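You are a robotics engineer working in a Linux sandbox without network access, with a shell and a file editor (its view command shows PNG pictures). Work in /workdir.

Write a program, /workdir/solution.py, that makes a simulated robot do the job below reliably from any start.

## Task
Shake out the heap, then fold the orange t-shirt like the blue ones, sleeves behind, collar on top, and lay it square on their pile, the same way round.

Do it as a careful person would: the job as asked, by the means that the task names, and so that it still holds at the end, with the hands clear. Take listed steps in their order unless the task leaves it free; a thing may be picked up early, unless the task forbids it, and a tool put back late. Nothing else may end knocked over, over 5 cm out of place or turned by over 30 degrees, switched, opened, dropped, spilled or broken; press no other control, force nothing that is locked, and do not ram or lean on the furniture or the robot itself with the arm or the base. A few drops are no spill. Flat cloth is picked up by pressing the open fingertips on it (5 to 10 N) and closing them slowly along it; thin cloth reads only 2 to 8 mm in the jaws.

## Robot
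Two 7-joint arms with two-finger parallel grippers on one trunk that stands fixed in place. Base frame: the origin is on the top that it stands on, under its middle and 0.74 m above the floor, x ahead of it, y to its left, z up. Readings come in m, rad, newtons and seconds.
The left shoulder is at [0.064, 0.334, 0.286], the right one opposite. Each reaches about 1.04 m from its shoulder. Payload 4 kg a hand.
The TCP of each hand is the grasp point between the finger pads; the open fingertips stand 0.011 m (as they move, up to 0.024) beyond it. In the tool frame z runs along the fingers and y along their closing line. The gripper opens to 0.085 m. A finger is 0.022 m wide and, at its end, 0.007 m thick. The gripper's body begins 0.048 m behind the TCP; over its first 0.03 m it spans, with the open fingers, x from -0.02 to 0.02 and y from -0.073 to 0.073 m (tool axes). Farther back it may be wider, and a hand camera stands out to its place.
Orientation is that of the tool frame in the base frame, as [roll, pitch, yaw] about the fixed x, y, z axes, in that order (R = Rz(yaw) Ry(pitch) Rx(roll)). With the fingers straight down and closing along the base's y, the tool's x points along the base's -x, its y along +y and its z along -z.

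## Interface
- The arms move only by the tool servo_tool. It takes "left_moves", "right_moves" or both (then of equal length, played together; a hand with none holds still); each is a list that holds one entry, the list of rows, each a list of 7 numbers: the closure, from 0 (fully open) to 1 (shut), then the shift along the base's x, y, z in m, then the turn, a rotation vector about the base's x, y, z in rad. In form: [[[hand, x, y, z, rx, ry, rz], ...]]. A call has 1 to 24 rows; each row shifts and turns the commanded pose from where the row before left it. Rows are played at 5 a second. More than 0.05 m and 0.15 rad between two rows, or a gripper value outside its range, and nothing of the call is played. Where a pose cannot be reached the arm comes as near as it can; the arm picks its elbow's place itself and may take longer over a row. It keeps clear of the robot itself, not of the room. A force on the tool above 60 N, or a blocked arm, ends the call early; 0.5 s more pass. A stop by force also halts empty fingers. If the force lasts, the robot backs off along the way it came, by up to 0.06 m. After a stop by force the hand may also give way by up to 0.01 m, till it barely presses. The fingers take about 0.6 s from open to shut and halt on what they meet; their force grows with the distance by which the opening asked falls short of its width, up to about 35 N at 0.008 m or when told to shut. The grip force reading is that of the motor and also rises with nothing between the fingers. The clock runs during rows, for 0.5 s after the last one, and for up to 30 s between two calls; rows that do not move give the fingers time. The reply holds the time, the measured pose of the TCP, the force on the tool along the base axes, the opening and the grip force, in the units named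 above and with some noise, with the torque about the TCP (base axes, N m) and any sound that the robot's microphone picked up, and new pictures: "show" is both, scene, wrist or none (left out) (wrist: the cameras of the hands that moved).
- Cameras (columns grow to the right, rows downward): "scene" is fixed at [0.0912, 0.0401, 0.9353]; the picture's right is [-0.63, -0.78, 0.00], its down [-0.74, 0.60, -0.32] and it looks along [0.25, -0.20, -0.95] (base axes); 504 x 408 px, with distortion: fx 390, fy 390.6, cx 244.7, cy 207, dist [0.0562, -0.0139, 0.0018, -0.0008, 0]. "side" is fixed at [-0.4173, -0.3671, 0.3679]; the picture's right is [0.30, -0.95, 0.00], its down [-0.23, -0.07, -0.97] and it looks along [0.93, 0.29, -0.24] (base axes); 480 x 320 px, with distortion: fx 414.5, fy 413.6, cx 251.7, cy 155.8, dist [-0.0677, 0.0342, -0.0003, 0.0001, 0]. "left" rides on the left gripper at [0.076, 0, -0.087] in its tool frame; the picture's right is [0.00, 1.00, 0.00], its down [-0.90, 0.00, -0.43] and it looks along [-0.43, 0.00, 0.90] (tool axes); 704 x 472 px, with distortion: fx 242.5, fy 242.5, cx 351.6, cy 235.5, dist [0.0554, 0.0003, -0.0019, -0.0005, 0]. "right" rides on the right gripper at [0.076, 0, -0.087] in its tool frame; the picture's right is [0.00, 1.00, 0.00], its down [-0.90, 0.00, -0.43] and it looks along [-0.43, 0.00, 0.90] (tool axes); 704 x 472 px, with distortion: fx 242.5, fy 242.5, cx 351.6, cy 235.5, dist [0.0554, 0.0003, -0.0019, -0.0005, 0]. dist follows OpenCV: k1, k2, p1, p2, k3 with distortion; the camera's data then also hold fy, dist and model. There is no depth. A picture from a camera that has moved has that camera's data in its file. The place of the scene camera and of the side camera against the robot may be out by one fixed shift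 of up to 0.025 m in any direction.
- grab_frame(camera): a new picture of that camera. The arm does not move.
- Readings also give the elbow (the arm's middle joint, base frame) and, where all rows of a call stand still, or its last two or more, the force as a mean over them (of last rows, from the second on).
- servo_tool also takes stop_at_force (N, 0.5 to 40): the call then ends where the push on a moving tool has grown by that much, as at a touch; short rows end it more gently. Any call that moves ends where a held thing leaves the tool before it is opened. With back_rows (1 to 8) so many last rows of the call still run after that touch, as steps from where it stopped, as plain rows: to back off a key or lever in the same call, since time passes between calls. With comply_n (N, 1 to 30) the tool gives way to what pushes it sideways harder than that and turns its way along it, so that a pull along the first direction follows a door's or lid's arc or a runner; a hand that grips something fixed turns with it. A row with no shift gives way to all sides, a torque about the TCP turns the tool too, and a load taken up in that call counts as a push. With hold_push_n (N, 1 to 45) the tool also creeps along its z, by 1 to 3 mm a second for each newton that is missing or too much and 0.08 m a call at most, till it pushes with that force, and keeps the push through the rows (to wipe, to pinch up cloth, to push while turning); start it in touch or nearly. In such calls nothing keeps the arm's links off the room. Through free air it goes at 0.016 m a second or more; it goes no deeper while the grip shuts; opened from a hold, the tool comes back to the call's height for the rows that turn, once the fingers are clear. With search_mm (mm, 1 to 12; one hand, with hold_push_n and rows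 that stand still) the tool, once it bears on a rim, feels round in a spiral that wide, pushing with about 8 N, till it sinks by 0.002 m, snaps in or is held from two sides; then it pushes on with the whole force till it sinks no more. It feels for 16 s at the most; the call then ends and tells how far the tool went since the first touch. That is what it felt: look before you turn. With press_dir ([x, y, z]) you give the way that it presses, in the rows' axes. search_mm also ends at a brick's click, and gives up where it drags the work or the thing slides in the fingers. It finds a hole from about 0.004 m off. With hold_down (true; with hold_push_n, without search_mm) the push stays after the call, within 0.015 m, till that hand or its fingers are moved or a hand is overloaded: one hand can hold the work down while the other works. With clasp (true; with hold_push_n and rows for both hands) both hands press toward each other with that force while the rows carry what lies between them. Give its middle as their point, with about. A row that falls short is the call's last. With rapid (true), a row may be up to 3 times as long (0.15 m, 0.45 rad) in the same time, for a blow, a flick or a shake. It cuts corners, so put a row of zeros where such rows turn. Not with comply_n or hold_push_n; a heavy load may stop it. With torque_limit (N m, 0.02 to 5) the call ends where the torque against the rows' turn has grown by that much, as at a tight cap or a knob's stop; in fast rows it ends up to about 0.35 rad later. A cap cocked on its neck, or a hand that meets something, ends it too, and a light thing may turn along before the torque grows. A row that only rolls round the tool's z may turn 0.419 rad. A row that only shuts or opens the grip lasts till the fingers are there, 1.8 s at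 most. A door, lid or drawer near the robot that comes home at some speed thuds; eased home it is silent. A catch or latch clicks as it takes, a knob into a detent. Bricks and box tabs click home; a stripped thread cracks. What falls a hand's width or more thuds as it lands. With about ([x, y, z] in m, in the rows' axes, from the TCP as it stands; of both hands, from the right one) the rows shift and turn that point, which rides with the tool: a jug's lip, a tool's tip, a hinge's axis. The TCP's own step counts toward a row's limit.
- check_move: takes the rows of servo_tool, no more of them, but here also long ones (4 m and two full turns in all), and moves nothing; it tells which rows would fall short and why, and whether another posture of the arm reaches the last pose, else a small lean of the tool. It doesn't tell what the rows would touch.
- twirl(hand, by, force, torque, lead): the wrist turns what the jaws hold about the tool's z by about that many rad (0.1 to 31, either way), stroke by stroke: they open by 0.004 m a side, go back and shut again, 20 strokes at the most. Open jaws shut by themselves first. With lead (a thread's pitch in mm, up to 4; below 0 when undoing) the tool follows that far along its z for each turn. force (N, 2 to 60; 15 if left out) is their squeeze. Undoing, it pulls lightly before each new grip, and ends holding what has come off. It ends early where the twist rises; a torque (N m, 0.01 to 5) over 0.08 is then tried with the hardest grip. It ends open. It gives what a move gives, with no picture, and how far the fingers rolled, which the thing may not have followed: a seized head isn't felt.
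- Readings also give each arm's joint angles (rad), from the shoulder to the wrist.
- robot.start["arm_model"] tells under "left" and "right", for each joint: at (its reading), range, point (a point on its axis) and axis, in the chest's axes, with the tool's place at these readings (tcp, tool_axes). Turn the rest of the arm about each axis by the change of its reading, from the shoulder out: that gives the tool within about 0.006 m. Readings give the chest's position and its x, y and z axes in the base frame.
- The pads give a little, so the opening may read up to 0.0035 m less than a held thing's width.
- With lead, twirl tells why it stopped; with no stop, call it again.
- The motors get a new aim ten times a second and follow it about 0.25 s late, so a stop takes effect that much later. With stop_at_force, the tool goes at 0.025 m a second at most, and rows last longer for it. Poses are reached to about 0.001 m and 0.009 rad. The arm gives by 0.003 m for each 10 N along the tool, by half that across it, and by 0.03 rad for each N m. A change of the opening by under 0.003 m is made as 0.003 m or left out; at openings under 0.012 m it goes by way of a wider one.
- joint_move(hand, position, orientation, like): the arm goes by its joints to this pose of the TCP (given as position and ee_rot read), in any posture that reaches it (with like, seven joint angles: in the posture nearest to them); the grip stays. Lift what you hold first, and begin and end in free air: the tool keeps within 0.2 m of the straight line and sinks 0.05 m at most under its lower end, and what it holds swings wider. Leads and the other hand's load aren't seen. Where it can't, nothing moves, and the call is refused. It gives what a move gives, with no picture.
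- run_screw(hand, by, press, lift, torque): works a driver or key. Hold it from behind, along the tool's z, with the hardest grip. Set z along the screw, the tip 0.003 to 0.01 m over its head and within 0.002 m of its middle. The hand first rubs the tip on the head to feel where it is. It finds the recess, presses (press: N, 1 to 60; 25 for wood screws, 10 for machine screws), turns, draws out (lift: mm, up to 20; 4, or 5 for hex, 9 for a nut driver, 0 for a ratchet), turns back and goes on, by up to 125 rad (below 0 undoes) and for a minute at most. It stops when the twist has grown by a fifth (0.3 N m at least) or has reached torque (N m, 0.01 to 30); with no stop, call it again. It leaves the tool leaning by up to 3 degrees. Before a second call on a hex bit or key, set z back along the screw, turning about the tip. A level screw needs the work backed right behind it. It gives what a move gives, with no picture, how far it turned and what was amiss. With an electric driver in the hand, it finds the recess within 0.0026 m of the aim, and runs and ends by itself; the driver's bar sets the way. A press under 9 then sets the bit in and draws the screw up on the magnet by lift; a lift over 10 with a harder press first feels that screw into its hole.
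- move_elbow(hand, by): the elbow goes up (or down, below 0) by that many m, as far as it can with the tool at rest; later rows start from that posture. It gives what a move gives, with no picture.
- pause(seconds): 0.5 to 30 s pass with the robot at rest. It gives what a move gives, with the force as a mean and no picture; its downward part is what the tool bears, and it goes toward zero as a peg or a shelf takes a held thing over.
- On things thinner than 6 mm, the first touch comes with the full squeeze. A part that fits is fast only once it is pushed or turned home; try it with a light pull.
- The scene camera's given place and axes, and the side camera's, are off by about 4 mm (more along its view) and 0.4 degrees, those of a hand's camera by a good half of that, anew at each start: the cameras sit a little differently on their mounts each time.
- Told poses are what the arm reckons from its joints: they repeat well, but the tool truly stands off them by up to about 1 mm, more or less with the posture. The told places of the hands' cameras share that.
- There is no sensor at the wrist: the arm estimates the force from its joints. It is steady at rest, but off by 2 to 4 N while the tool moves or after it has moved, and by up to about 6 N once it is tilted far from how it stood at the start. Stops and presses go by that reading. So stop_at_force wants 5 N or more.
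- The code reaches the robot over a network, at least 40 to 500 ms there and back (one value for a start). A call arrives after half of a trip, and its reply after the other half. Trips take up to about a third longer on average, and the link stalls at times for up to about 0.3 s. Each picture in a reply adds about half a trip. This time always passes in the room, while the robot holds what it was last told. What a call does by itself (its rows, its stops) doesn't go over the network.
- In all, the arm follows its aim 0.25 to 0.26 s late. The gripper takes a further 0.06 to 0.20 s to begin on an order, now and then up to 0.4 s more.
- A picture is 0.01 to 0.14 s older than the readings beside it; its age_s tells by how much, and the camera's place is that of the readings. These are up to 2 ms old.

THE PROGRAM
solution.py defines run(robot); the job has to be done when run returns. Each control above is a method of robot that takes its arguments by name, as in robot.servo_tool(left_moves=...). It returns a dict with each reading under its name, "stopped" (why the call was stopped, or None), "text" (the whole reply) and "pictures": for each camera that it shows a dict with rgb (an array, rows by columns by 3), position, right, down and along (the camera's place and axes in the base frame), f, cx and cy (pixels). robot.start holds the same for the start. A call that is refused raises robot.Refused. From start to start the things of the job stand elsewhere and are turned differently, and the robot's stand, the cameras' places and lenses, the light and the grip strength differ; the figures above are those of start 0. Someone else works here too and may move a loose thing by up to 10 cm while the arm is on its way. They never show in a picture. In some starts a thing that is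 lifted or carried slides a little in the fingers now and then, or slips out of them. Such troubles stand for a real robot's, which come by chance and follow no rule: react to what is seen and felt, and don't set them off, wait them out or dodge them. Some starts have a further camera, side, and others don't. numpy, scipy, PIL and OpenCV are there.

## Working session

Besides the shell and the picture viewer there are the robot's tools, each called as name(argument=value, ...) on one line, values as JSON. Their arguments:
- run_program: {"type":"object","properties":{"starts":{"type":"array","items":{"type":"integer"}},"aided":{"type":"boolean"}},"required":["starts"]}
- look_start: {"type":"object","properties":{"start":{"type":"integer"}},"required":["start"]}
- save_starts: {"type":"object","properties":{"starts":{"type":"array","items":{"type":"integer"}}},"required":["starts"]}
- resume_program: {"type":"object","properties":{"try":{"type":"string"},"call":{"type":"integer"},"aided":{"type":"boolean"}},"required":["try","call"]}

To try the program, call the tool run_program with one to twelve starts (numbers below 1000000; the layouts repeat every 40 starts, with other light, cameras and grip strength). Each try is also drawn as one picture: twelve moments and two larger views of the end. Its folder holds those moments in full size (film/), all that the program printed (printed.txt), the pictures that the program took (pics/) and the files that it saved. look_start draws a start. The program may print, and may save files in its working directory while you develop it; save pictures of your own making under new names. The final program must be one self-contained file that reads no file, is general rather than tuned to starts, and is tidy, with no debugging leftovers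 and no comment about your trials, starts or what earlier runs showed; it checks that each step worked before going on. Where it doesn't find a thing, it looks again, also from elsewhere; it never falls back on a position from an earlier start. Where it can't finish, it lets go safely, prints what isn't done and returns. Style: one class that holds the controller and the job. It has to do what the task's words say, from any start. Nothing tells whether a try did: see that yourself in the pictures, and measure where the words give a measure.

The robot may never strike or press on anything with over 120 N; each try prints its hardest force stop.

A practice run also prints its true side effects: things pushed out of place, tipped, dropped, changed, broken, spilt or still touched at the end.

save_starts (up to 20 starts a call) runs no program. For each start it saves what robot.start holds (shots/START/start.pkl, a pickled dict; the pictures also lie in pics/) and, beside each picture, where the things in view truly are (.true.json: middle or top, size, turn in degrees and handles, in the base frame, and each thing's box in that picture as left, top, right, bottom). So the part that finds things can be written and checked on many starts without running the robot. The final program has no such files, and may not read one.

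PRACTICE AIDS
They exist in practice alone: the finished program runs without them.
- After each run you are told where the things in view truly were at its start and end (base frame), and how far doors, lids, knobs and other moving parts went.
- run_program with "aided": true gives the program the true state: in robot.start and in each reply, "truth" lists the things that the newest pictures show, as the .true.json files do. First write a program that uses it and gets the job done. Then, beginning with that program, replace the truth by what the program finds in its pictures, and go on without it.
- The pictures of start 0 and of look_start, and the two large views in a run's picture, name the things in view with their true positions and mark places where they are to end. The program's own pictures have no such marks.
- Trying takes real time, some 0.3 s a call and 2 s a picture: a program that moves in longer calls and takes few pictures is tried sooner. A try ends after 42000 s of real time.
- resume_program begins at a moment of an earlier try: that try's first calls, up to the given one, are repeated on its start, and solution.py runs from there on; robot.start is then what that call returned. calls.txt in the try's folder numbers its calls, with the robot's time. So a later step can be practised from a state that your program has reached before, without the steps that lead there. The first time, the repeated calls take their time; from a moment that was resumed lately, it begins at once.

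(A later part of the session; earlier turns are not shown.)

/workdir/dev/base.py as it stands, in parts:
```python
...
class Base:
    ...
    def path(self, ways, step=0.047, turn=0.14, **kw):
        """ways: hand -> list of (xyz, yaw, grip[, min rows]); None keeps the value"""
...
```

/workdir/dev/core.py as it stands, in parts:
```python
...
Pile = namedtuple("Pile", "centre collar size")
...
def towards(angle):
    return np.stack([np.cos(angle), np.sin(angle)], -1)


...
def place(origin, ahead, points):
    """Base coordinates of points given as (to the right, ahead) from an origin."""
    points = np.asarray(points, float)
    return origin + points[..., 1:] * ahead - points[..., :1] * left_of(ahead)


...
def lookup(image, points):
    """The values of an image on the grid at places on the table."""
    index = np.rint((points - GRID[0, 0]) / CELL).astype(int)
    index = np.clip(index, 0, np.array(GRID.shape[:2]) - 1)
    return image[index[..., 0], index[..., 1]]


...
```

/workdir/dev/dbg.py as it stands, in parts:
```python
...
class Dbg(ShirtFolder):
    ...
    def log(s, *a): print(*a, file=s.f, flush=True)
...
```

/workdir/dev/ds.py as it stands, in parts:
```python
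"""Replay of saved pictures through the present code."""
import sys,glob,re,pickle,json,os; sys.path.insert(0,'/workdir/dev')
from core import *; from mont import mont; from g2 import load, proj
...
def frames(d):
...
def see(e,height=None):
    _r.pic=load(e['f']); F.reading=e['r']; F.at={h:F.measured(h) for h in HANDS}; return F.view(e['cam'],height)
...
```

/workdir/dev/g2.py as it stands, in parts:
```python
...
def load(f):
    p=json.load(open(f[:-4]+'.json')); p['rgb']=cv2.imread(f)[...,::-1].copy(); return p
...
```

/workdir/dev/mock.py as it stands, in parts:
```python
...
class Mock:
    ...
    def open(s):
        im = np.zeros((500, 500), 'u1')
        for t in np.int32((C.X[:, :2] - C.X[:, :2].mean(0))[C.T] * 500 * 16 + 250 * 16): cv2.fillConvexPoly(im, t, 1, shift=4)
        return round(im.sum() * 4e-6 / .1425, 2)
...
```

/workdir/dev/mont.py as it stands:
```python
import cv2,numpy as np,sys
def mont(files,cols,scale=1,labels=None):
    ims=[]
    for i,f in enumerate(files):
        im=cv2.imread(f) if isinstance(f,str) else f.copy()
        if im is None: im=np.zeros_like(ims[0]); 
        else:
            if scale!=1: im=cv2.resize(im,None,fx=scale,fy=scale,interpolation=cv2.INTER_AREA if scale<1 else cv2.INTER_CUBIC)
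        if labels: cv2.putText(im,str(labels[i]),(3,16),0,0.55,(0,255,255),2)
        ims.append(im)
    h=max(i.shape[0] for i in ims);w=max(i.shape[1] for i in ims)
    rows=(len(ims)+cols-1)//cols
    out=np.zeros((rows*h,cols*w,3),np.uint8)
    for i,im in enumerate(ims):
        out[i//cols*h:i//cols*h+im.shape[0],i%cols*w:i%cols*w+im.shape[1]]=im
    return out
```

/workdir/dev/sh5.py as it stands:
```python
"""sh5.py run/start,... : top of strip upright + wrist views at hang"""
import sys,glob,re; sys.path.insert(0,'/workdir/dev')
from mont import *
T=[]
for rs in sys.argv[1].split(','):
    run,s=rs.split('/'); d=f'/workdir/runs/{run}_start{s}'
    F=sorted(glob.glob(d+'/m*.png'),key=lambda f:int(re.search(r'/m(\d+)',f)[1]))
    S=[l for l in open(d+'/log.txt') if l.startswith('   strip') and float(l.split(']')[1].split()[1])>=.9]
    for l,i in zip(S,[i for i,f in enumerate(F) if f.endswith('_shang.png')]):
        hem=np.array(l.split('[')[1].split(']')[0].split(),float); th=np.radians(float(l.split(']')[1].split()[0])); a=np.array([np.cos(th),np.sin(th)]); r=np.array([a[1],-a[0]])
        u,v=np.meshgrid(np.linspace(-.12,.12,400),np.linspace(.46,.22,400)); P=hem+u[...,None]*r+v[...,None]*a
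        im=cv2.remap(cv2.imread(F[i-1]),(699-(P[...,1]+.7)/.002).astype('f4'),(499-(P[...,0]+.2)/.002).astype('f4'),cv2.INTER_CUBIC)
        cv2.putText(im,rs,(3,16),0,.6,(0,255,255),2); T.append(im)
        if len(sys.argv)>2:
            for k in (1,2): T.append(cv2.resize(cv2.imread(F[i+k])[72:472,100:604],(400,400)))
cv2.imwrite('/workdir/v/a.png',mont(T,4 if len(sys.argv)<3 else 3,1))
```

View /workdir/v/a.png

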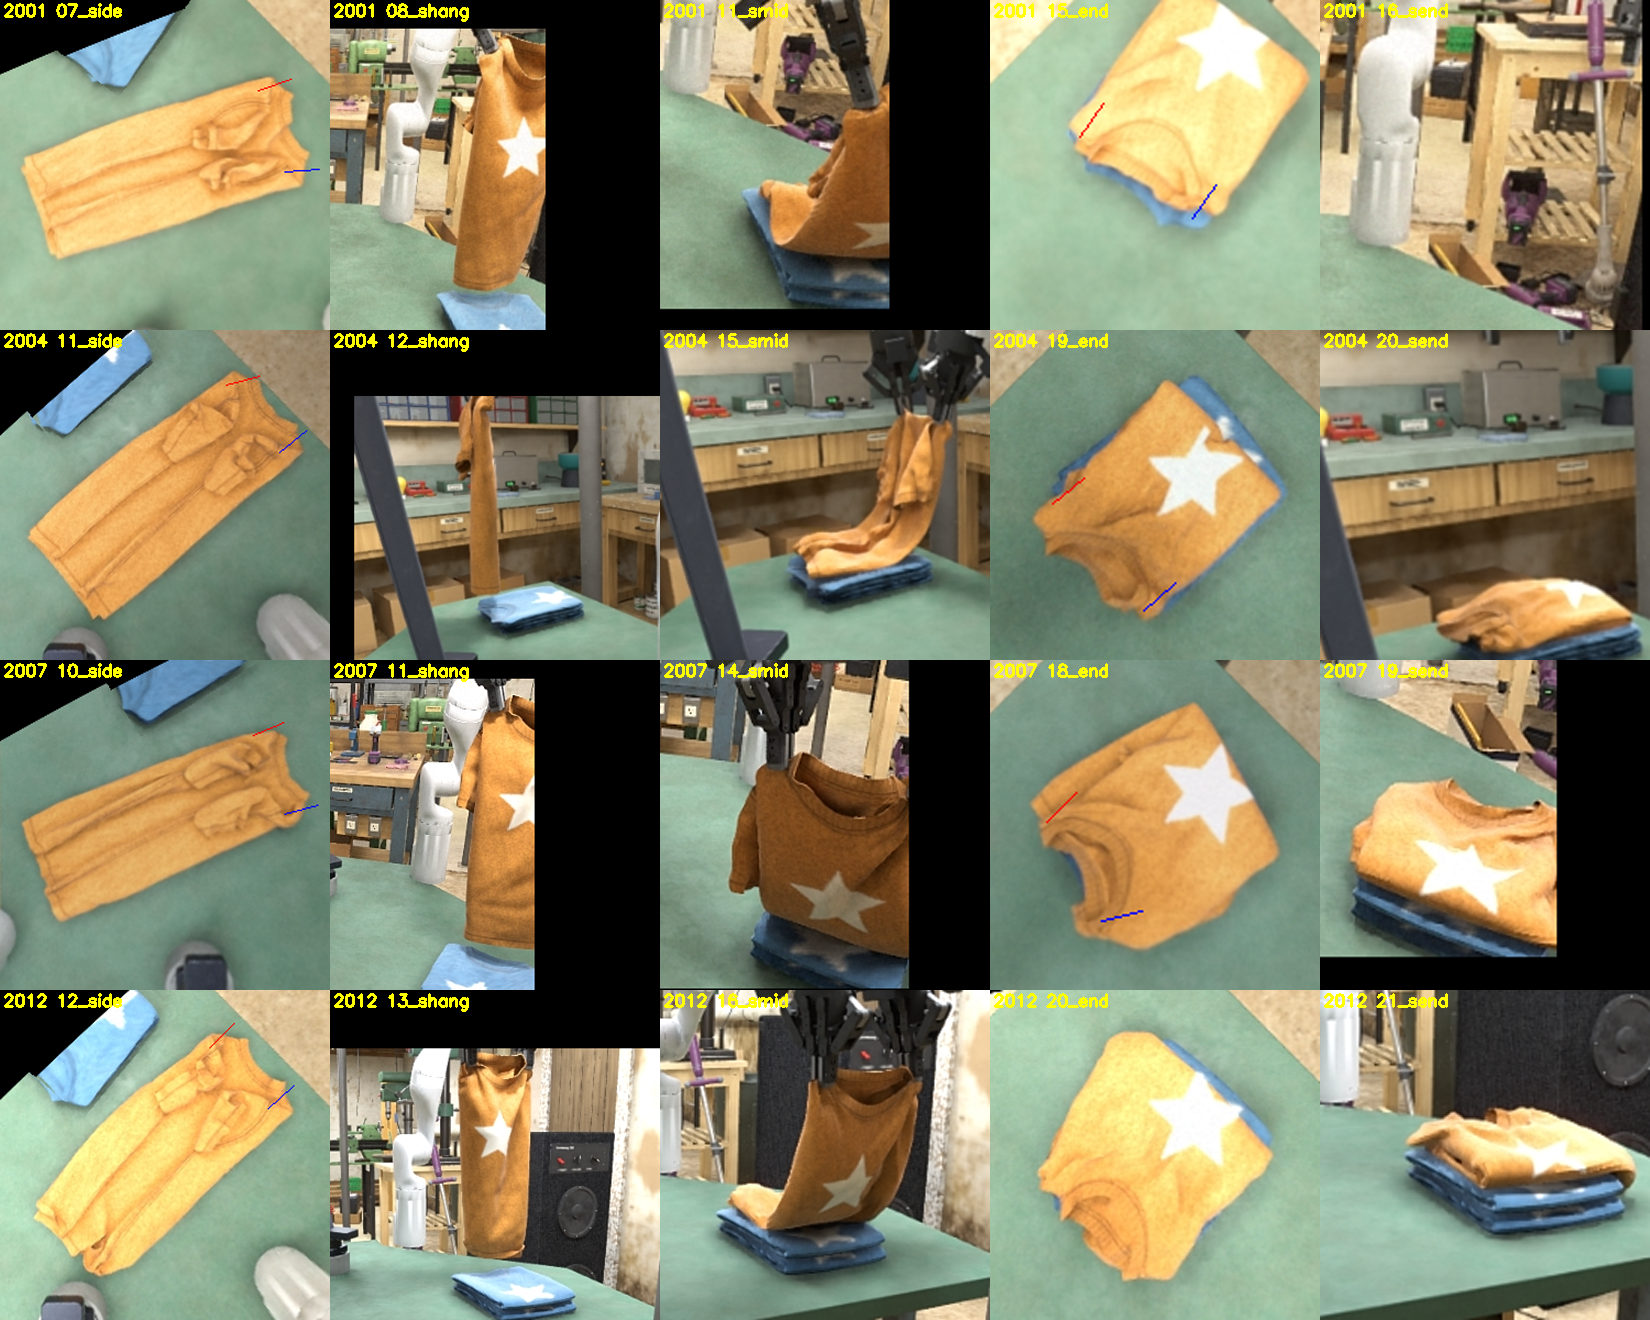

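View /workdir/v/b.png

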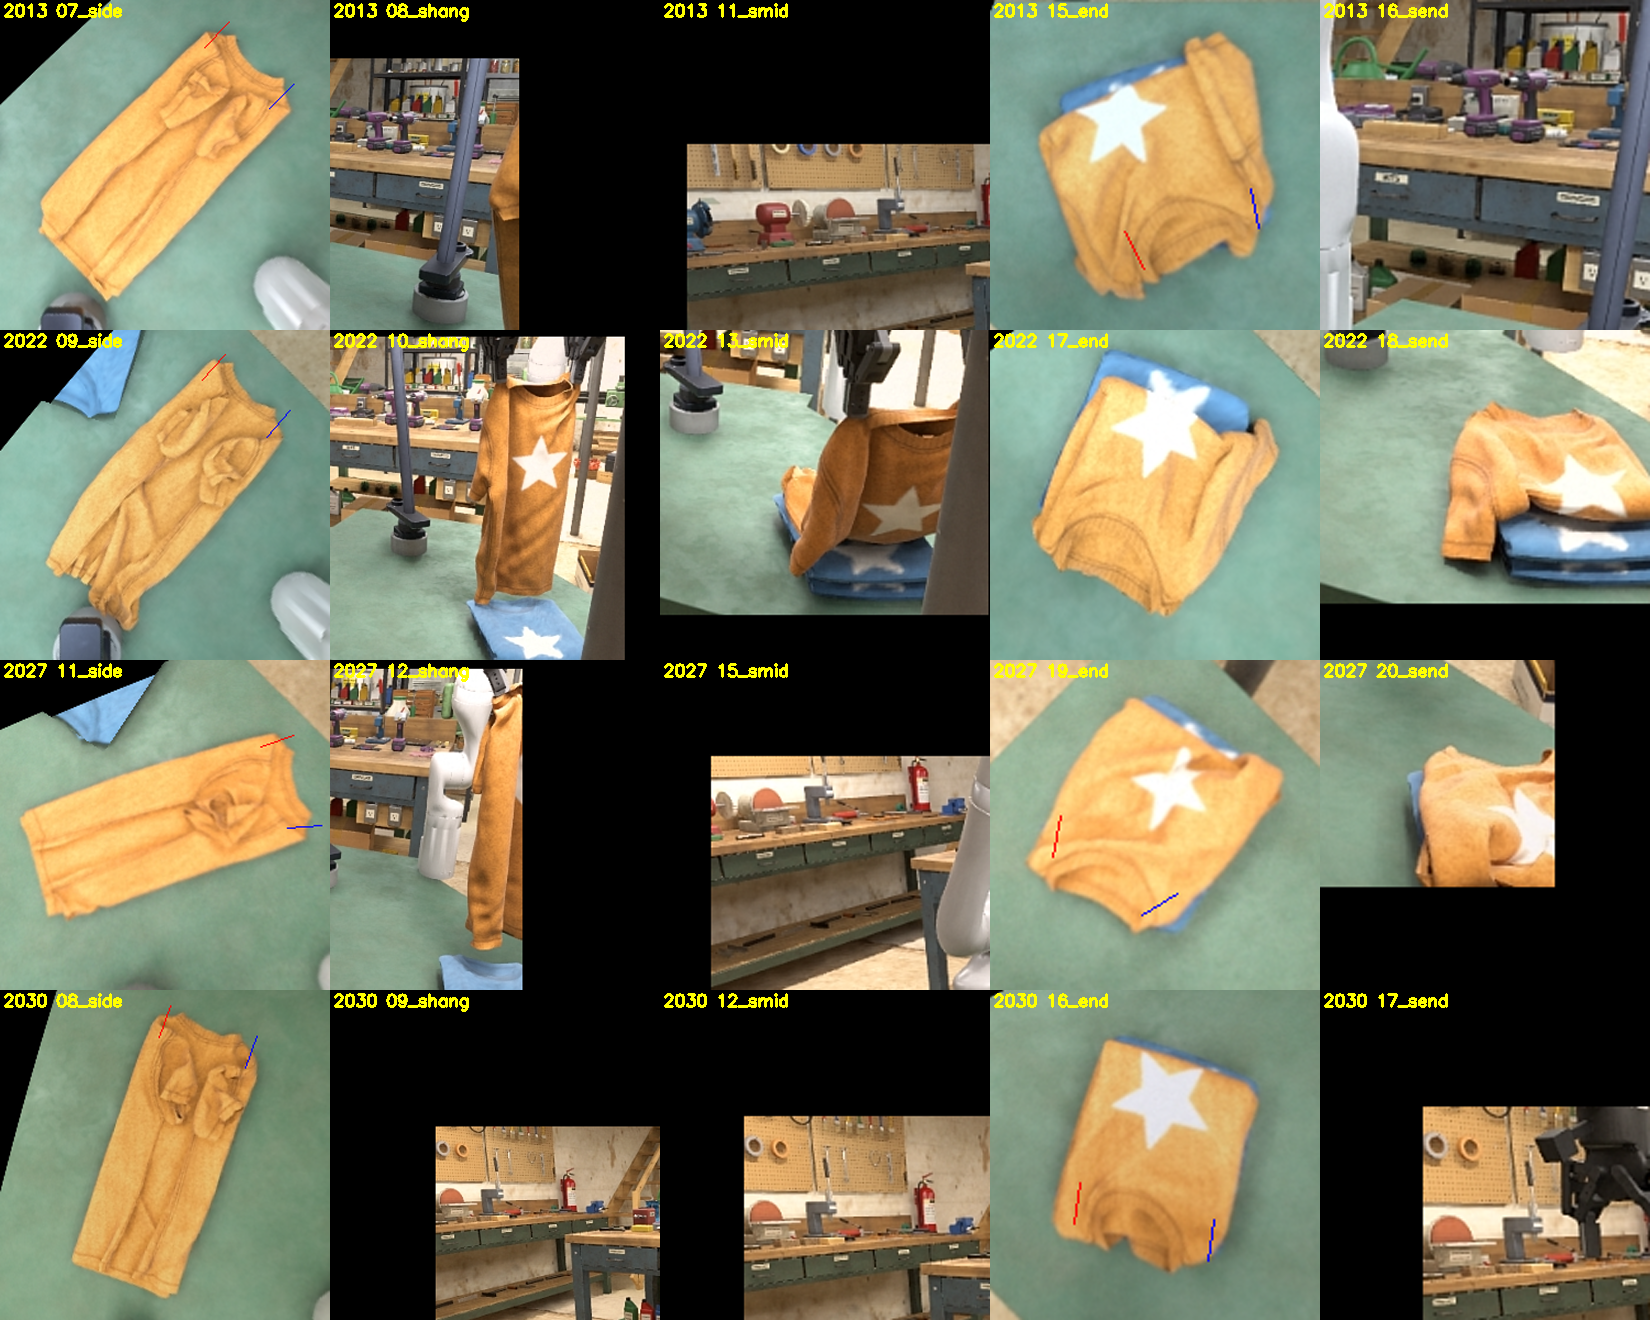

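```bash
cd /workdir; python3 - <<'E'
import pickle,numpy as np
for s in (2001,2030):
    H=pickle.load(open(f'runs/012_start{s}/hist.pkl','rb'))
    for i in (150,152,153,154,155,156,157) if s==2001 else (171,173,175,177):
        k,kw,r=H[i]
        if r.get('truth'): print(s,i,k,r['truth'])
E
python3 dev/sh5.py 012/2001,012/2004,012/2007,012/2012,012/2013,012/2022,012/2027,012/2030
```

```text
2001 150 joint_move [{'name': 'orange t-shirt', 'centre': [0.571, 0.045, 0.058], 'corners': [[0.546, 0.172, 0.06], [0.456, 0.027, 0.055], [0.597, -0.077, 0.048], [0.7, 0.062, 0.057]], 'top_z': 0.085, 'own_corners': [[0.482, 0.088, 0.045], [0.495, 0.107, 0.059], [0.557, 0.091, 0.053], [0.553, 0.018, 0.054]], 'lies_open': 0.24, 'neck': [0.491, 0.101, 0.063]}, {'name': 'folded blue t-shirt', 'centre': [0.559, 0.057, 0.031], 'size': [0.189, 0.229, 0.021], 'yaw': 53.0, 'tilt': 0, 'foot_top_z': [0.021, 0.042]}, {'name': 'folded blue t-shirt', 'centre': [0.56, 0.061, 0.01], 'size': [0.189, 0.229, 0.021], 'yaw': 51.0, 'tilt': 0, 'foot_top_z': [-0.002, 0.022]}]
2001 152 grab_frame [{'name': 'orange t-shirt', 'centre': [0.571, 0.045, 0.058], 'corners': [[0.546, 0.172, 0.06], [0.456, 0.027, 0.055], [0.597, -0.077, 0.048], [0.7, 0.062, 0.057]], 'top_z': 0.085, 'own_corners': [[0.482, 0.088, 0.045], [0.495, 0.107, 0.059], [0.557, 0.091, 0.053], [0.553, 0.018, 0.054]], 'lies_open': 0.24, 'neck': [0.491, 0.101, 0.063]}, {'name': 'folded blue t-shirt', 'centre': [0.559, 0.057, 0.031], 'size': [0.189, 0.229, 0.021], 'yaw': 53.0, 'tilt': 0, 'foot_top_z': [0.021, 0.042]}, {'name': 'folded blue t-shirt', 'centre': [0.56, 0.061, 0.01], 'size': [0.189, 0.229, 0.021], 'yaw': 51.0, 'tilt': 0, 'foot_top_z': [-0.002, 0.022]}]
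2001 153 grab_frame [{'name': 'orange t-shirt', 'centre': [0.571, 0.045, 0.058], 'corners': [[0.546, 0.172, 0.06], [0.456, 0.027, 0.055], [0.597, -0.077, 0.048], [0.7, 0.062, 0.057]], 'top_z': 0.085, 'own_corners': [[0.482, 0.088, 0.045], [0.495, 0.107, 0.059], [0.557, 0.091, 0.053], [0.553, 0.018, 0.054]], 'lies_open': 0.24, 'neck': [0.491, 0.101, 0.063]}, {'name': 'folded blue t-shirt', 'centre': [0.559, 0.057, 0.031], 'size': [0.189, 0.229, 0.021], 'yaw': 53.0, 'tilt': 0, 'foot_top_z': [0.021, 0.042]}, {'name': 'folded blue t-shirt', 'centre': [0.56, 0.061, 0.01], 'size': [0.189, 0.229, 0.021], 'yaw': 51.0, 'tilt': 0, 'foot_top_z': [-0.002, 0.022]}]
2001 154 servo_tool [{'name': 'orange t-shirt', 'centre': [0.571, 0.045, 0.058], 'corners': [[0.546, 0.172, 0.06], [0.456, 0.027, 0.055], [0.597, -0.077, 0.048], [0.7, 0.062, 0.057]], 'top_z': 0.085, 'own_corners': [[0.482, 0.088, 0.045], [0.495, 0.107, 0.059], [0.557, 0.091, 0.053], [0.553, 0.018, 0.054]], 'lies_open': 0.24, 'neck': [0.491, 0.101, 0.063]}, {'name': 'folded blue t-shirt', 'centre': [0.559, 0.057, 0.031], 'size': [0.189, 0.229, 0.021], 'yaw': 53.0, 'tilt': 0, 'foot_top_z': [0.021, 0.042]}, {'name': 'folded blue t-shirt', 'centre': [0.56, 0.061, 0.01], 'size': [0.189, 0.229, 0.021], 'yaw': 51.0, 'tilt': 0, 'foot_top_z': [-0.002, 0.022]}]
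2001 155 servo_tool [{'name': 'orange t-shirt', 'centre': [0.571, 0.045, 0.058], 'corners': [[0.546, 0.172, 0.06], [0.456, 0.027, 0.055], [0.597, -0.077, 0.048], [0.7, 0.062, 0.057]], 'top_z': 0.085, 'own_corners': [[0.482, 0.088, 0.045], [0.495, 0.107, 0.059], [0.557, 0.091, 0.053], [0.553, 0.018, 0.054]], 'lies_open': 0.24, 'neck': [0.491, 0.101, 0.063]}, {'name': 'folded blue t-shirt', 'centre': [0.559, 0.057, 0.031], 'size': [0.189, 0.229, 0.021], 'yaw': 53.0, 'tilt': 0, 'foot_top_z': [0.021, 0.042]}, {'name': 'folded blue t-shirt', 'centre': [0.56, 0.061, 0.01], 'size': [0.189, 0.229, 0.021], 'yaw': 51.0, 'tilt': 0, 'foot_top_z': [-0.002, 0.022]}]
2001 156 grab_frame [{'name': 'orange t-shirt', 'centre': [0.571, 0.045, 0.058], 'corners': [[0.546, 0.172, 0.06], [0.456, 0.027, 0.055], [0.597, -0.077, 0.048], [0.7, 0.062, 0.057]], 'top_z': 0.085, 'own_corners': [[0.482, 0.088, 0.045], [0.495, 0.107, 0.059], [0.557, 0.091, 0.053], [0.553, 0.018, 0.054]], 'lies_open': 0.24, 'neck': [0.491, 0.101, 0.063]}, {'name': 'folded blue t-shirt', 'centre': [0.559, 0.057, 0.031], 'size': [0.189, 0.229, 0.021], 'yaw': 53.0, 'tilt': 0, 'foot_top_z': [0.021, 0.042]}, {'name': 'folded blue t-shirt', 'centre': [0.56, 0.061, 0.01], 'size': [0.189, 0.229, 0.021], 'yaw': 51.0, 'tilt': 0, 'foot_top_z': [-0.002, 0.022]}]
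2001 157 grab_frame [{'name': 'orange t-shirt', 'centre': [0.571, 0.045, 0.058], 'corners': [[0.546, 0.172, 0.06], [0.456, 0.027, 0.055], [0.597, -0.077, 0.048], [0.7, 0.062, 0.057]], 'top_z': 0.085, 'own_corners': [[0.482, 0.088, 0.045], [0.495, 0.107, 0.059], [0.557, 0.091, 0.053], [0.553, 0.018, 0.054]], 'lies_open': 0.24, 'neck': [0.491, 0.101, 0.063]}, {'name': 'folded blue t-shirt', 'centre': [0.559, 0.057, 0.031], 'size': [0.189, 0.229, 0.021], 'yaw': 53.0, 'tilt': 0, 'foot_top_z': [0.021, 0.042]}, {'name': 'folded blue t-shirt', 'centre': [0.56, 0.061, 0.01], 'size': [0.189, 0.229, 0.021], 'yaw': 51.0, 'tilt': 0, 'foot_top_z': [-0.002, 0.022]}]
2030 171 servo_tool [{'name': 'orange t-shirt', 'centre': [0.428, 0.316, 0.056], 'corners': [[0.314, 0.28, 0.054], [0.485, 0.211, 0.049], [0.549, 0.369, 0.054], [0.36, 0.425, 0.04]], 'top_z': 0.083, 'own_corners': [[0.336, 0.329, 0.061], [0.34, 0.353, 0.05], [0.414, 0.362, 0.052], [0.372, 0.249, 0.053]], 'lies_open': 0.25, 'neck': [0.333, 0.341, 0.065]}, {'name': 'folded blue t-shirt', 'centre': [0.426, 0.311, 0.031], 'size': [0.189, 0.229, 0.021], 'yaw': 74.0, 'tilt': 0, 'foot_top_z': [0.021, 0.042]}]
2030 173 grab_frame [{'name': 'orange t-shirt', 'centre': [0.428, 0.316, 0.056], 'corners': [[0.314, 0.28, 0.054], [0.485, 0.211, 0.049], [0.549, 0.369, 0.054], [0.36, 0.425, 0.04]], 'top_z': 0.083, 'own_corners': [[0.336, 0.329, 0.061], [0.34, 0.353, 0.05], [0.414, 0.362, 0.052], [0.372, 0.249, 0.053]], 'lies_open': 0.25, 'neck': [0.333, 0.341, 0.065]}, {'name': 'folded blue t-shirt', 'centre': [0.426, 0.311, 0.031], 'size': [0.189, 0.229, 0.021], 'yaw': 74.0, 'tilt': 0, 'foot_top_z': [0.021, 0.042]}]
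2030 175 joint_move [{'name': 'orange t-shirt', 'centre': [0.428, 0.316, 0.056], 'corners': [[0.314, 0.28, 0.054], [0.485, 0.211, 0.049], [0.549, 0.369, 0.054], [0.36, 0.425, 0.04]], 'top_z': 0.083, 'own_corners': [[0.336, 0.329, 0.061], [0.34, 0.353, 0.05], [0.414, 0.362, 0.052], [0.372, 0.249, 0.053]], 'lies_open': 0.25, 'neck': [0.333, 0.341, 0.065]}, {'name': 'folded blue t-shirt', 'centre': [0.426, 0.311, 0.031], 'size': [0.189, 0.229, 0.021], 'yaw': 74.0, 'tilt': 0, 'foot_top_z': [0.021, 0.042]}, {'name': 'folded blue t-shirt', 'centre': [0.431, 0.319, 0.01], 'size': [0.189, 0.229, 0.021], 'yaw': 71.0, 'tilt': 0, 'foot_top_z': [-0.002, 0.022]}]
2030 177 grab_frame [{'name': 'orange t-shirt', 'centre': [0.428, 0.316, 0.056], 'corners': [[0.314, 0.28, 0.054], [0.485, 0.211, 0.049], [0.549, 0.369, 0.054], [0.36, 0.425, 0.04]], 'top_z': 0.083, 'own_corners': [[0.336, 0.329, 0.061], [0.34, 0.353, 0.05], [0.414, 0.362, 0.052], [0.372, 0.249, 0.053]], 'lies_open': 0.25, 'neck': [0.333, 0.341, 0.065]}, {'name': 'folded blue t-shirt', 'centre': [0.426, 0.311, 0.031], 'size': [0.189, 0.229, 0.021], 'yaw': 74.0, 'tilt': 0, 'foot_top_z': [0.021, 0.042]}, {'name': 'folded blue t-shirt', 'centre': [0.431, 0.319, 0.01], 'size': [0.189, 0.229, 0.021], 'yaw': 71.0, 'tilt': 0, 'foot_top_z': [-0.002, 0.022]}]
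```

View /workdir/v/a.png

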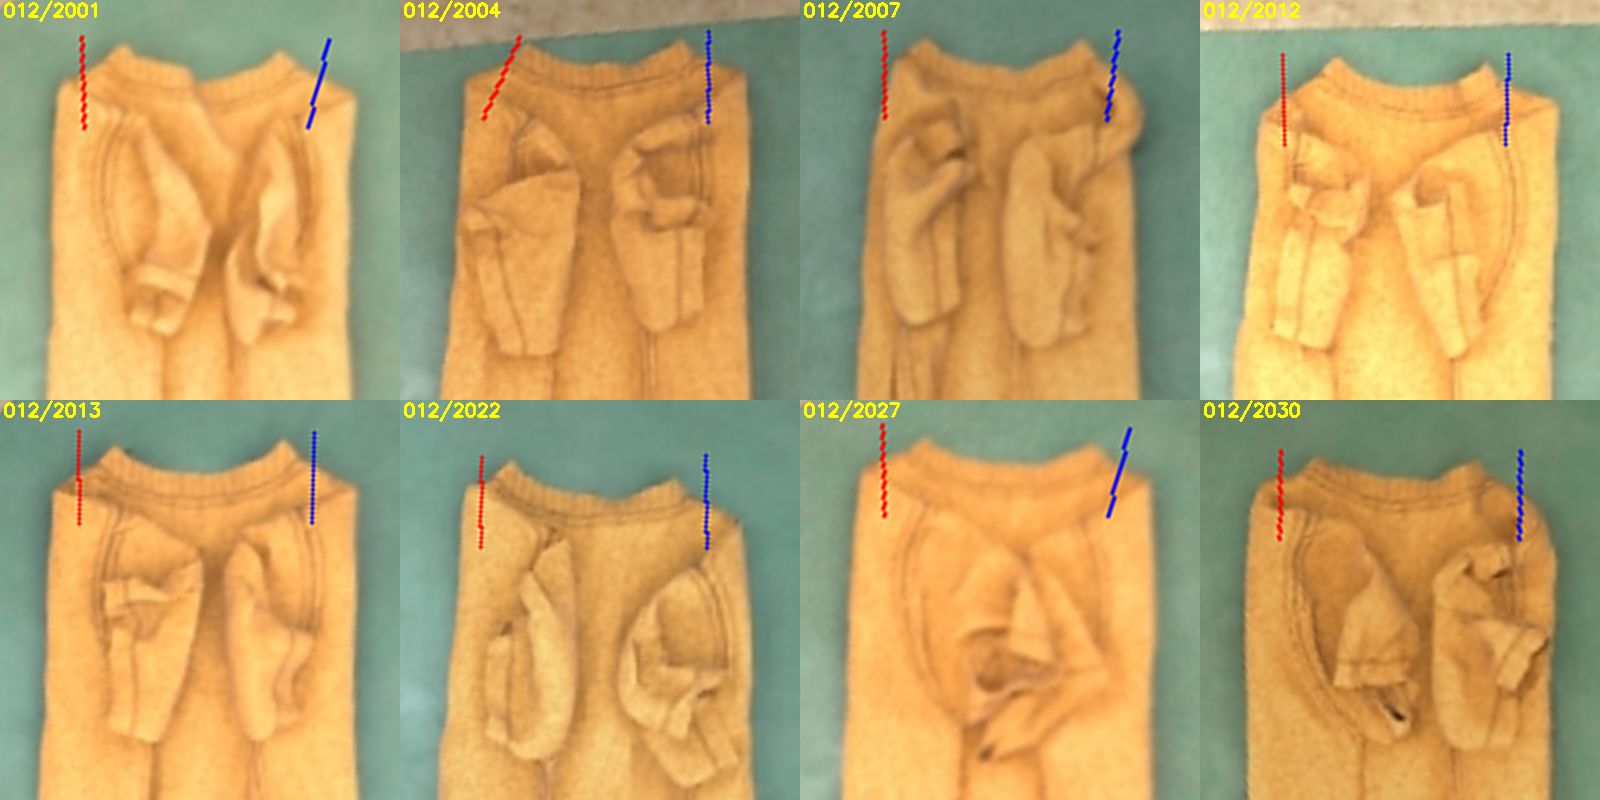

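```bash
cd /workdir; python3 dev/sh2.py 012 'back|again' a all 1 6 wrap; for s in 2001 2004 2007 2013 2027 2030; do echo == $s; grep -A12 "LAY back" runs/012_start$s/log.txt | grep -E "pinched|truth|looked" | cut -c1-260 | head -3; done
```

```text
== 2001
[375s 4436 #161] pinched l [0.571, 0.14, 0.071] F[-1.1, 2.3, 6.9] w0.0068 r [0.485, 0.025, 0.074] F[-4.0, 1.7, 9.2] w0.004
[408s 4997 #175] looked back l [0.36, 0.5, 0.33] F[0.9, -0.6, -0.5] w0.0851 r [0.332, -0.169, 0.464] F[0.4, 1.2, -0.4] w0.0851
   truth {'own_corners': [[0.378, -0.253, 0.027], [0.157, -0.137, 0.006], [0.373, -0.113, 0.045], [0.341, -0.185, 0.042]], 'neck': [0.463, -0.216, 0.002], 'lies_open': 0.32, 'top_z': 0.062} area 0.048 star 0.0
== 2004
[526s 6767 #230] pinched l [0.505, 0.1, 0.072] F[-1.3, 4.0, 13.6] w0.0084 r [0.395, 0.008, 0.071] F[-2.4, 2.7, 6.0] w0.0043
[556s 7345 #239] looked back l [0.36, 0.5, 0.329] F[-1.0, 0.9, 1.6] w0.0853 r [0.236, -0.133, 0.463] F[-1.1, 0.5, 0.0] w0.0848
   truth {'own_corners': [[0.288, -0.014, 0.01], [0.385, -0.221, 0.038], [0.403, -0.207, 0.013], [0.211, -0.267, 0.013]], 'neck': [0.351, -0.236, 0.027], 'lies_open': 0.33, 'top_z': 0.062} area 0.051 star 0.0
== 2007
[547s 6969 #214] pinched l [0.556, 0.122, 0.073] F[-5.0, 3.4, 9.3] w0.0095 r [0.436, 0.058, 0.073] F[-0.8, 4.8, 9.7] w0.0038
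[575s 7766 #225] looked back l [0.36, 0.5, 0.331] F[0.1, 0.9, 0.2] w0.0851 r [0.357, -0.178, 0.463] F[-0.6, 1.0, 0.4] w0.0851
   truth {'own_corners': [[0.35, -0.108, 0.045], [0.408, -0.177, 0.044], [0.415, -0.106, 0.014], [0.263, -0.22, 0.008]], 'neck': [0.401, -0.206, 0.026], 'lies_open': 0.24, 'top_z': 0.06} area 0.035 star 0.0
== 2013
[394s 4511 #165] pinched l [0.262, 0.285, 0.076] F[-2.6, -2.7, 8.0] w0.0068 r [0.304, 0.158, 0.072] F[-5.2, -0.4, 9.0] w0.0027
[418s 4930 #174] looked back l [0.362, 0.499, 0.33] F[-1.0, 1.0, -1.0] w0.0853 r [0.252, -0.141, 0.462] F[-0.9, 0.2, -1.3] w0.0853
   truth {'own_corners': [[0.325, -0.289, 0.024], [0.172, -0.163, 0.004], [0.365, -0.064, 0.008], [0.302, -0.238, 0.001]], 'neck': [0.439, -0.234, 0.011], 'lies_open': 0.41, 'top_z': 0.049} area 0.062 star 0.0
== 2027
[505s 6479 #226] pinched l [0.55, 0.164, 0.074] F[-5.2, -1.4, 4.3] w0.0032 r [0.472, 0.05, 0.071] F[-1.7, 5.2, 6.4] w0.0023
[526s 6897 #234] looked back l [0.274, -0.087, 0.463] F[-1.6, -1.9, -0.8] w0.0852 r [0.36, -0.5, 0.33] F[-1.6, 0.8, 2.0] w0.0848
   truth {'own_corners': [[0.122, -0.059, 0.002], [0.212, 0.013, 0.004], [0.378, -0.054, 0.017], [0.236, -0.212, 0.001]], 'neck': [0.405, -0.175, 0.019], 'lies_open': 0.5, 'top_z': 0.049} area 0.075 star 0.0
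== 2030
[453s 5715 #183] pinched l [0.397, 0.393, 0.074] F[-5.8, 0.5, 4.2] w0.0056 r [0.357, 0.256, 0.072] F[-3.3, 0.3, 7.1] w0.005
[486s 6410 #197] looked back l [0.36, 0.5, 0.33] F[-1.6, -1.7, -1.3] w0.0851 r [0.382, -0.166, 0.462] F[0.4, -0.5, 0.9] w0.0851
   truth {'own_corners': [[0.397, -0.245, 0.04], [0.195, -0.174, 0.012], [0.424, -0.13, 0.043], [0.379, -0.237, 0.007]], 'neck': [0.526, -0.208, 0.003], 'lies_open': 0.36, 'top_z': 0.059} area 0.053 star 0.0
```

View /workdir/v/a.png

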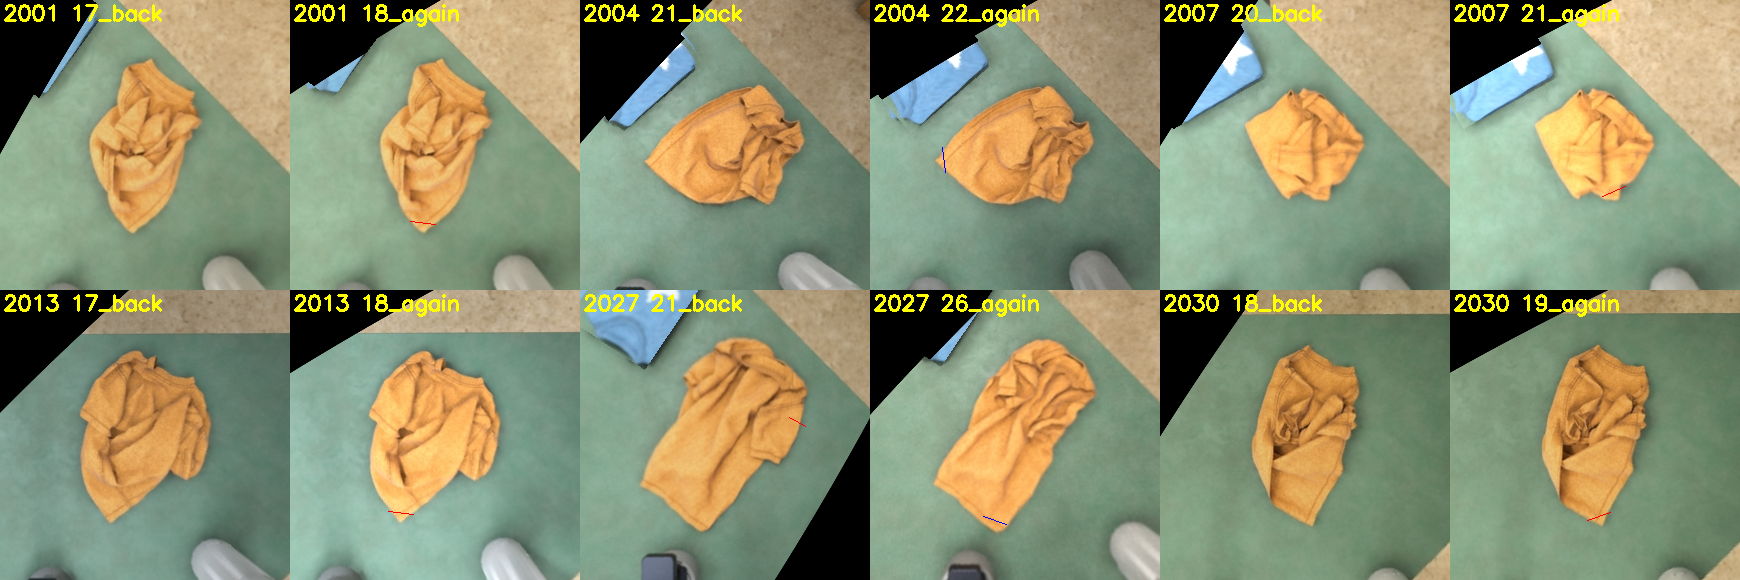

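```bash
cd /workdir; cat dev/ds.py; python3 - <<'E'
import sys,glob,re; sys.path.insert(0,'/workdir/dev')
from mont import *
T=[]
for s in (2001,2007,2012,2013,2022,2030):
    F=sorted(glob.glob(f'/workdir/runs/012_start{s}/m*_w*.png'),key=lambda f:int(re.search(r'/m(\d+)',f)[1]))[:4]
    for f in F:
        im=cv2.imread(f); cv2.putText(im,str(s)+f.split('/')[-1][3:-4],(3,30),0,1,(0,255,255),2); T.append(im)
cv2.imwrite('v/a.png',mont(T,4,.62))
E
```

```text
"""Replay of saved pictures through the present code."""
import sys,glob,re,pickle,json,os; sys.path.insert(0,'/workdir/dev')
from core import *; from mont import mont; from g2 import load, proj
class R:
    def grab_frame(s,camera): return {'pictures':{camera:s.pic}}
_r=R(); _r.start=pickle.load(open('/workdir/shots/32/start.pkl','rb')); F=ShirtFolder(_r)
def px(p): i=(np.asarray(p)-GRID[0,0])/CELL; return (int(699-i[1]),int(499-i[0]))
def frames(d):
    H=pickle.load(open(d+'/hist.pkl','rb')); fs=[f for f in sorted(glob.glob(d+'/pics/*.png')) if '/000_' not in f]
    G=[]; last={}
    for i,(k,kw,r) in enumerate(H):
        last={**last,**r}
        if k=='grab_frame': G.append((i+1,kw['camera'],last))
    log=open(d+'/log.txt').read(); looks={int(m[1]):m[2] for m in re.finditer(r'#(\d+)\] looked (\w+)',log)}
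    m=re.search(r'pile \[ ?(\S+) +(\S+) *\] (\S+) \[(\S+) +(\S+) *\]',log); v=[float(x) for x in m.groups()]
    F.pile=Pile(np.array(v[:2]),towards(np.radians(v[2])),np.array(v[3:])); F.edge_distance=np.load(d+'/edge.npy').astype(float); F.tint={}
    out=[]
    for (n,c,r),f in zip(G,fs):
        assert c in f,(c,f)
        out.append(dict(n=n,cam=c,r=r,f=f,tag=looks.get(n),truth=next((t for t in r.get('truth') or [] if 'orange' in t['name']),None),all=r.get('truth')))
    for e in out[:3]: see(e,0.)
    return out
def see(e,height=None):
    _r.pic=load(e['f']); F.reading=e['r']; F.at={h:F.measured(h) for h in HANDS}; return F.view(e['cam'],height)
def cloth(v):
    mask,star=F.shirt_mask(v); return Cloth(mask,GRID[mask],GRID[mask&~ndimage.binary_erosion(mask)],star,v)
```

View /workdir/v/a.png

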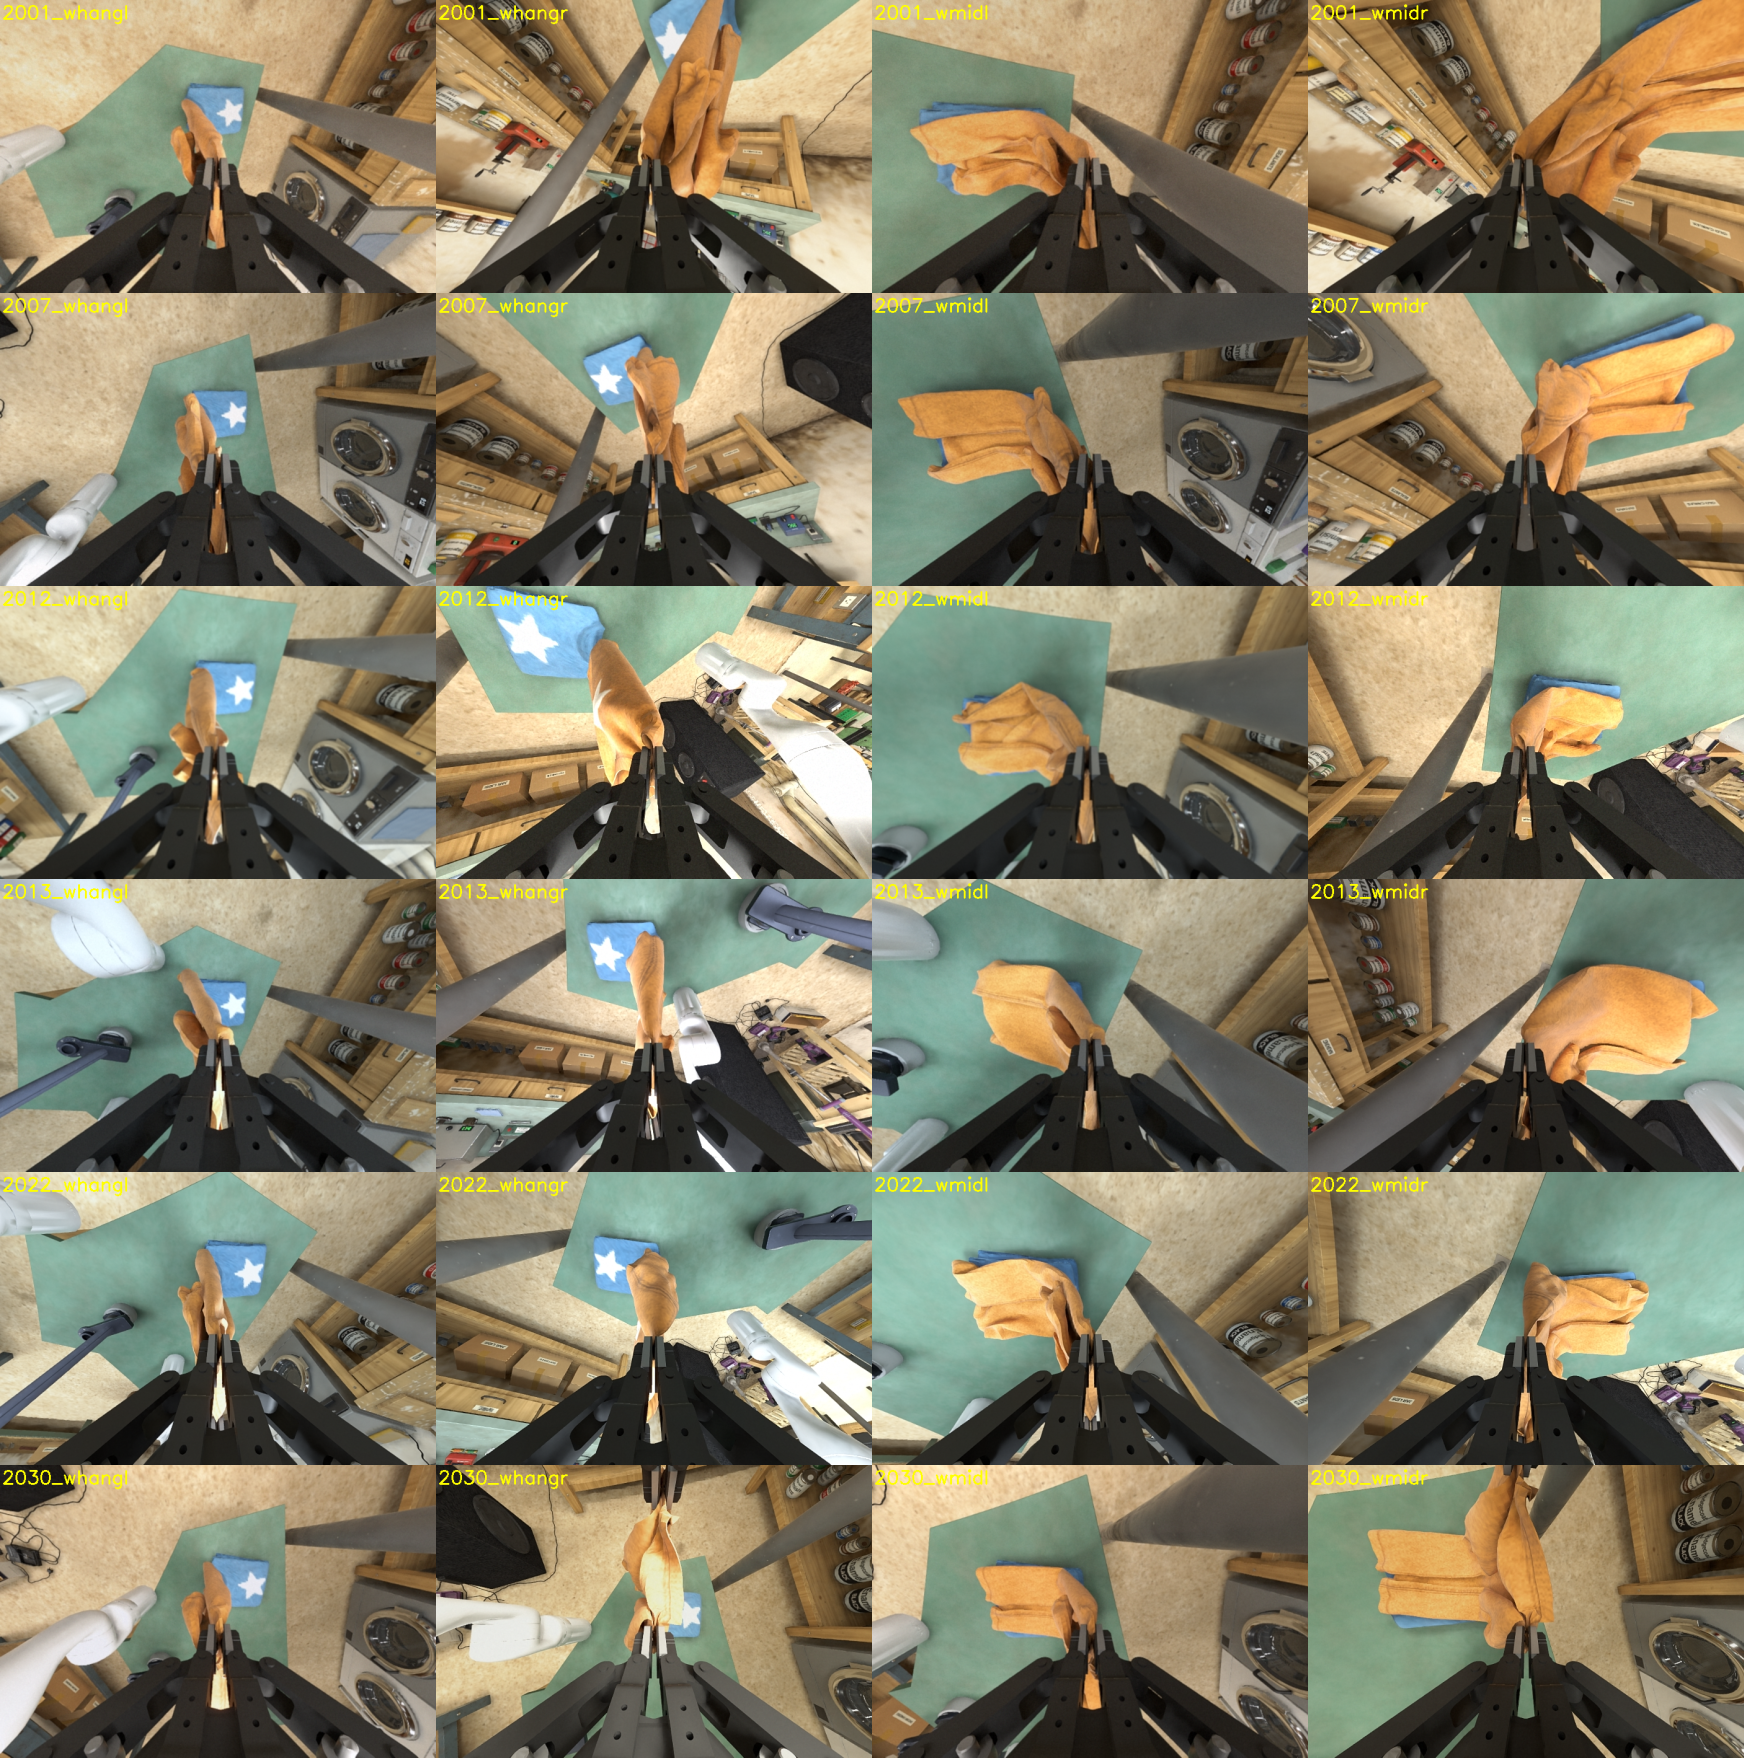

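```bash
cd /workdir/dev; cat > m1.py <<'E'
"""m1.py run starts: wrist views at mid in the pile's axes"""
from ds import *
run=sys.argv[1]; T=[]
for s in sys.argv[2].split(','):
    d=f'/workdir/runs/{run}_start{s}'; fr=frames(d); log=open(d+'/log.txt').read()
    for m in re.finditer(r'#(\d+)\] mid .*\n +on pile (.*\]\])',log):
        n=int(m[1]); P=np.array(eval(m[2]))
        v=[float(x) for x in re.findall(r'pile \[ ?(\S+) +(\S+) *\] (\S+) \[(\S+) +(\S+) *\]',log[:m.start()])[-1]]
        F.pile=pile=Pile(np.array(v[:2]),towards(np.radians(v[2])),np.array(v[3:]))
        for e in fr:
            if e['n'] in (n-1,n):
                w=see(e,.052)
                u,vv=np.meshgrid(np.linspace(-.17,.17,340),np.linspace(.17,-.17,340)); Q=place(pile.centre,pile.collar,np.dstack([u,vv]))
                im=lookup(w.rgb,Q)[...,::-1].copy(); im[~lookup(w.seen,Q)]//=2
                a=(pile.size*500).astype(int); cv2.rectangle(im,(170-a[0],170-a[1]),(170+a[0],170+a[1]),(255,255,255),1)
                for p in P[:2]: cv2.circle(im,(int(170+1000*p[0]),int(170-1000*p[1])),3,(0,0,255),-1)
                cv2.putText(im,s+e['cam'],(3,16),0,.6,(0,255,255),2); T.append(im)
cv2.imwrite('/workdir/v/a.png',mont(T,4,1))
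E
python3 m1.py 012 2001,2004,2007,2012,2013,2022,2027,2030
```

```text
(no output)
```

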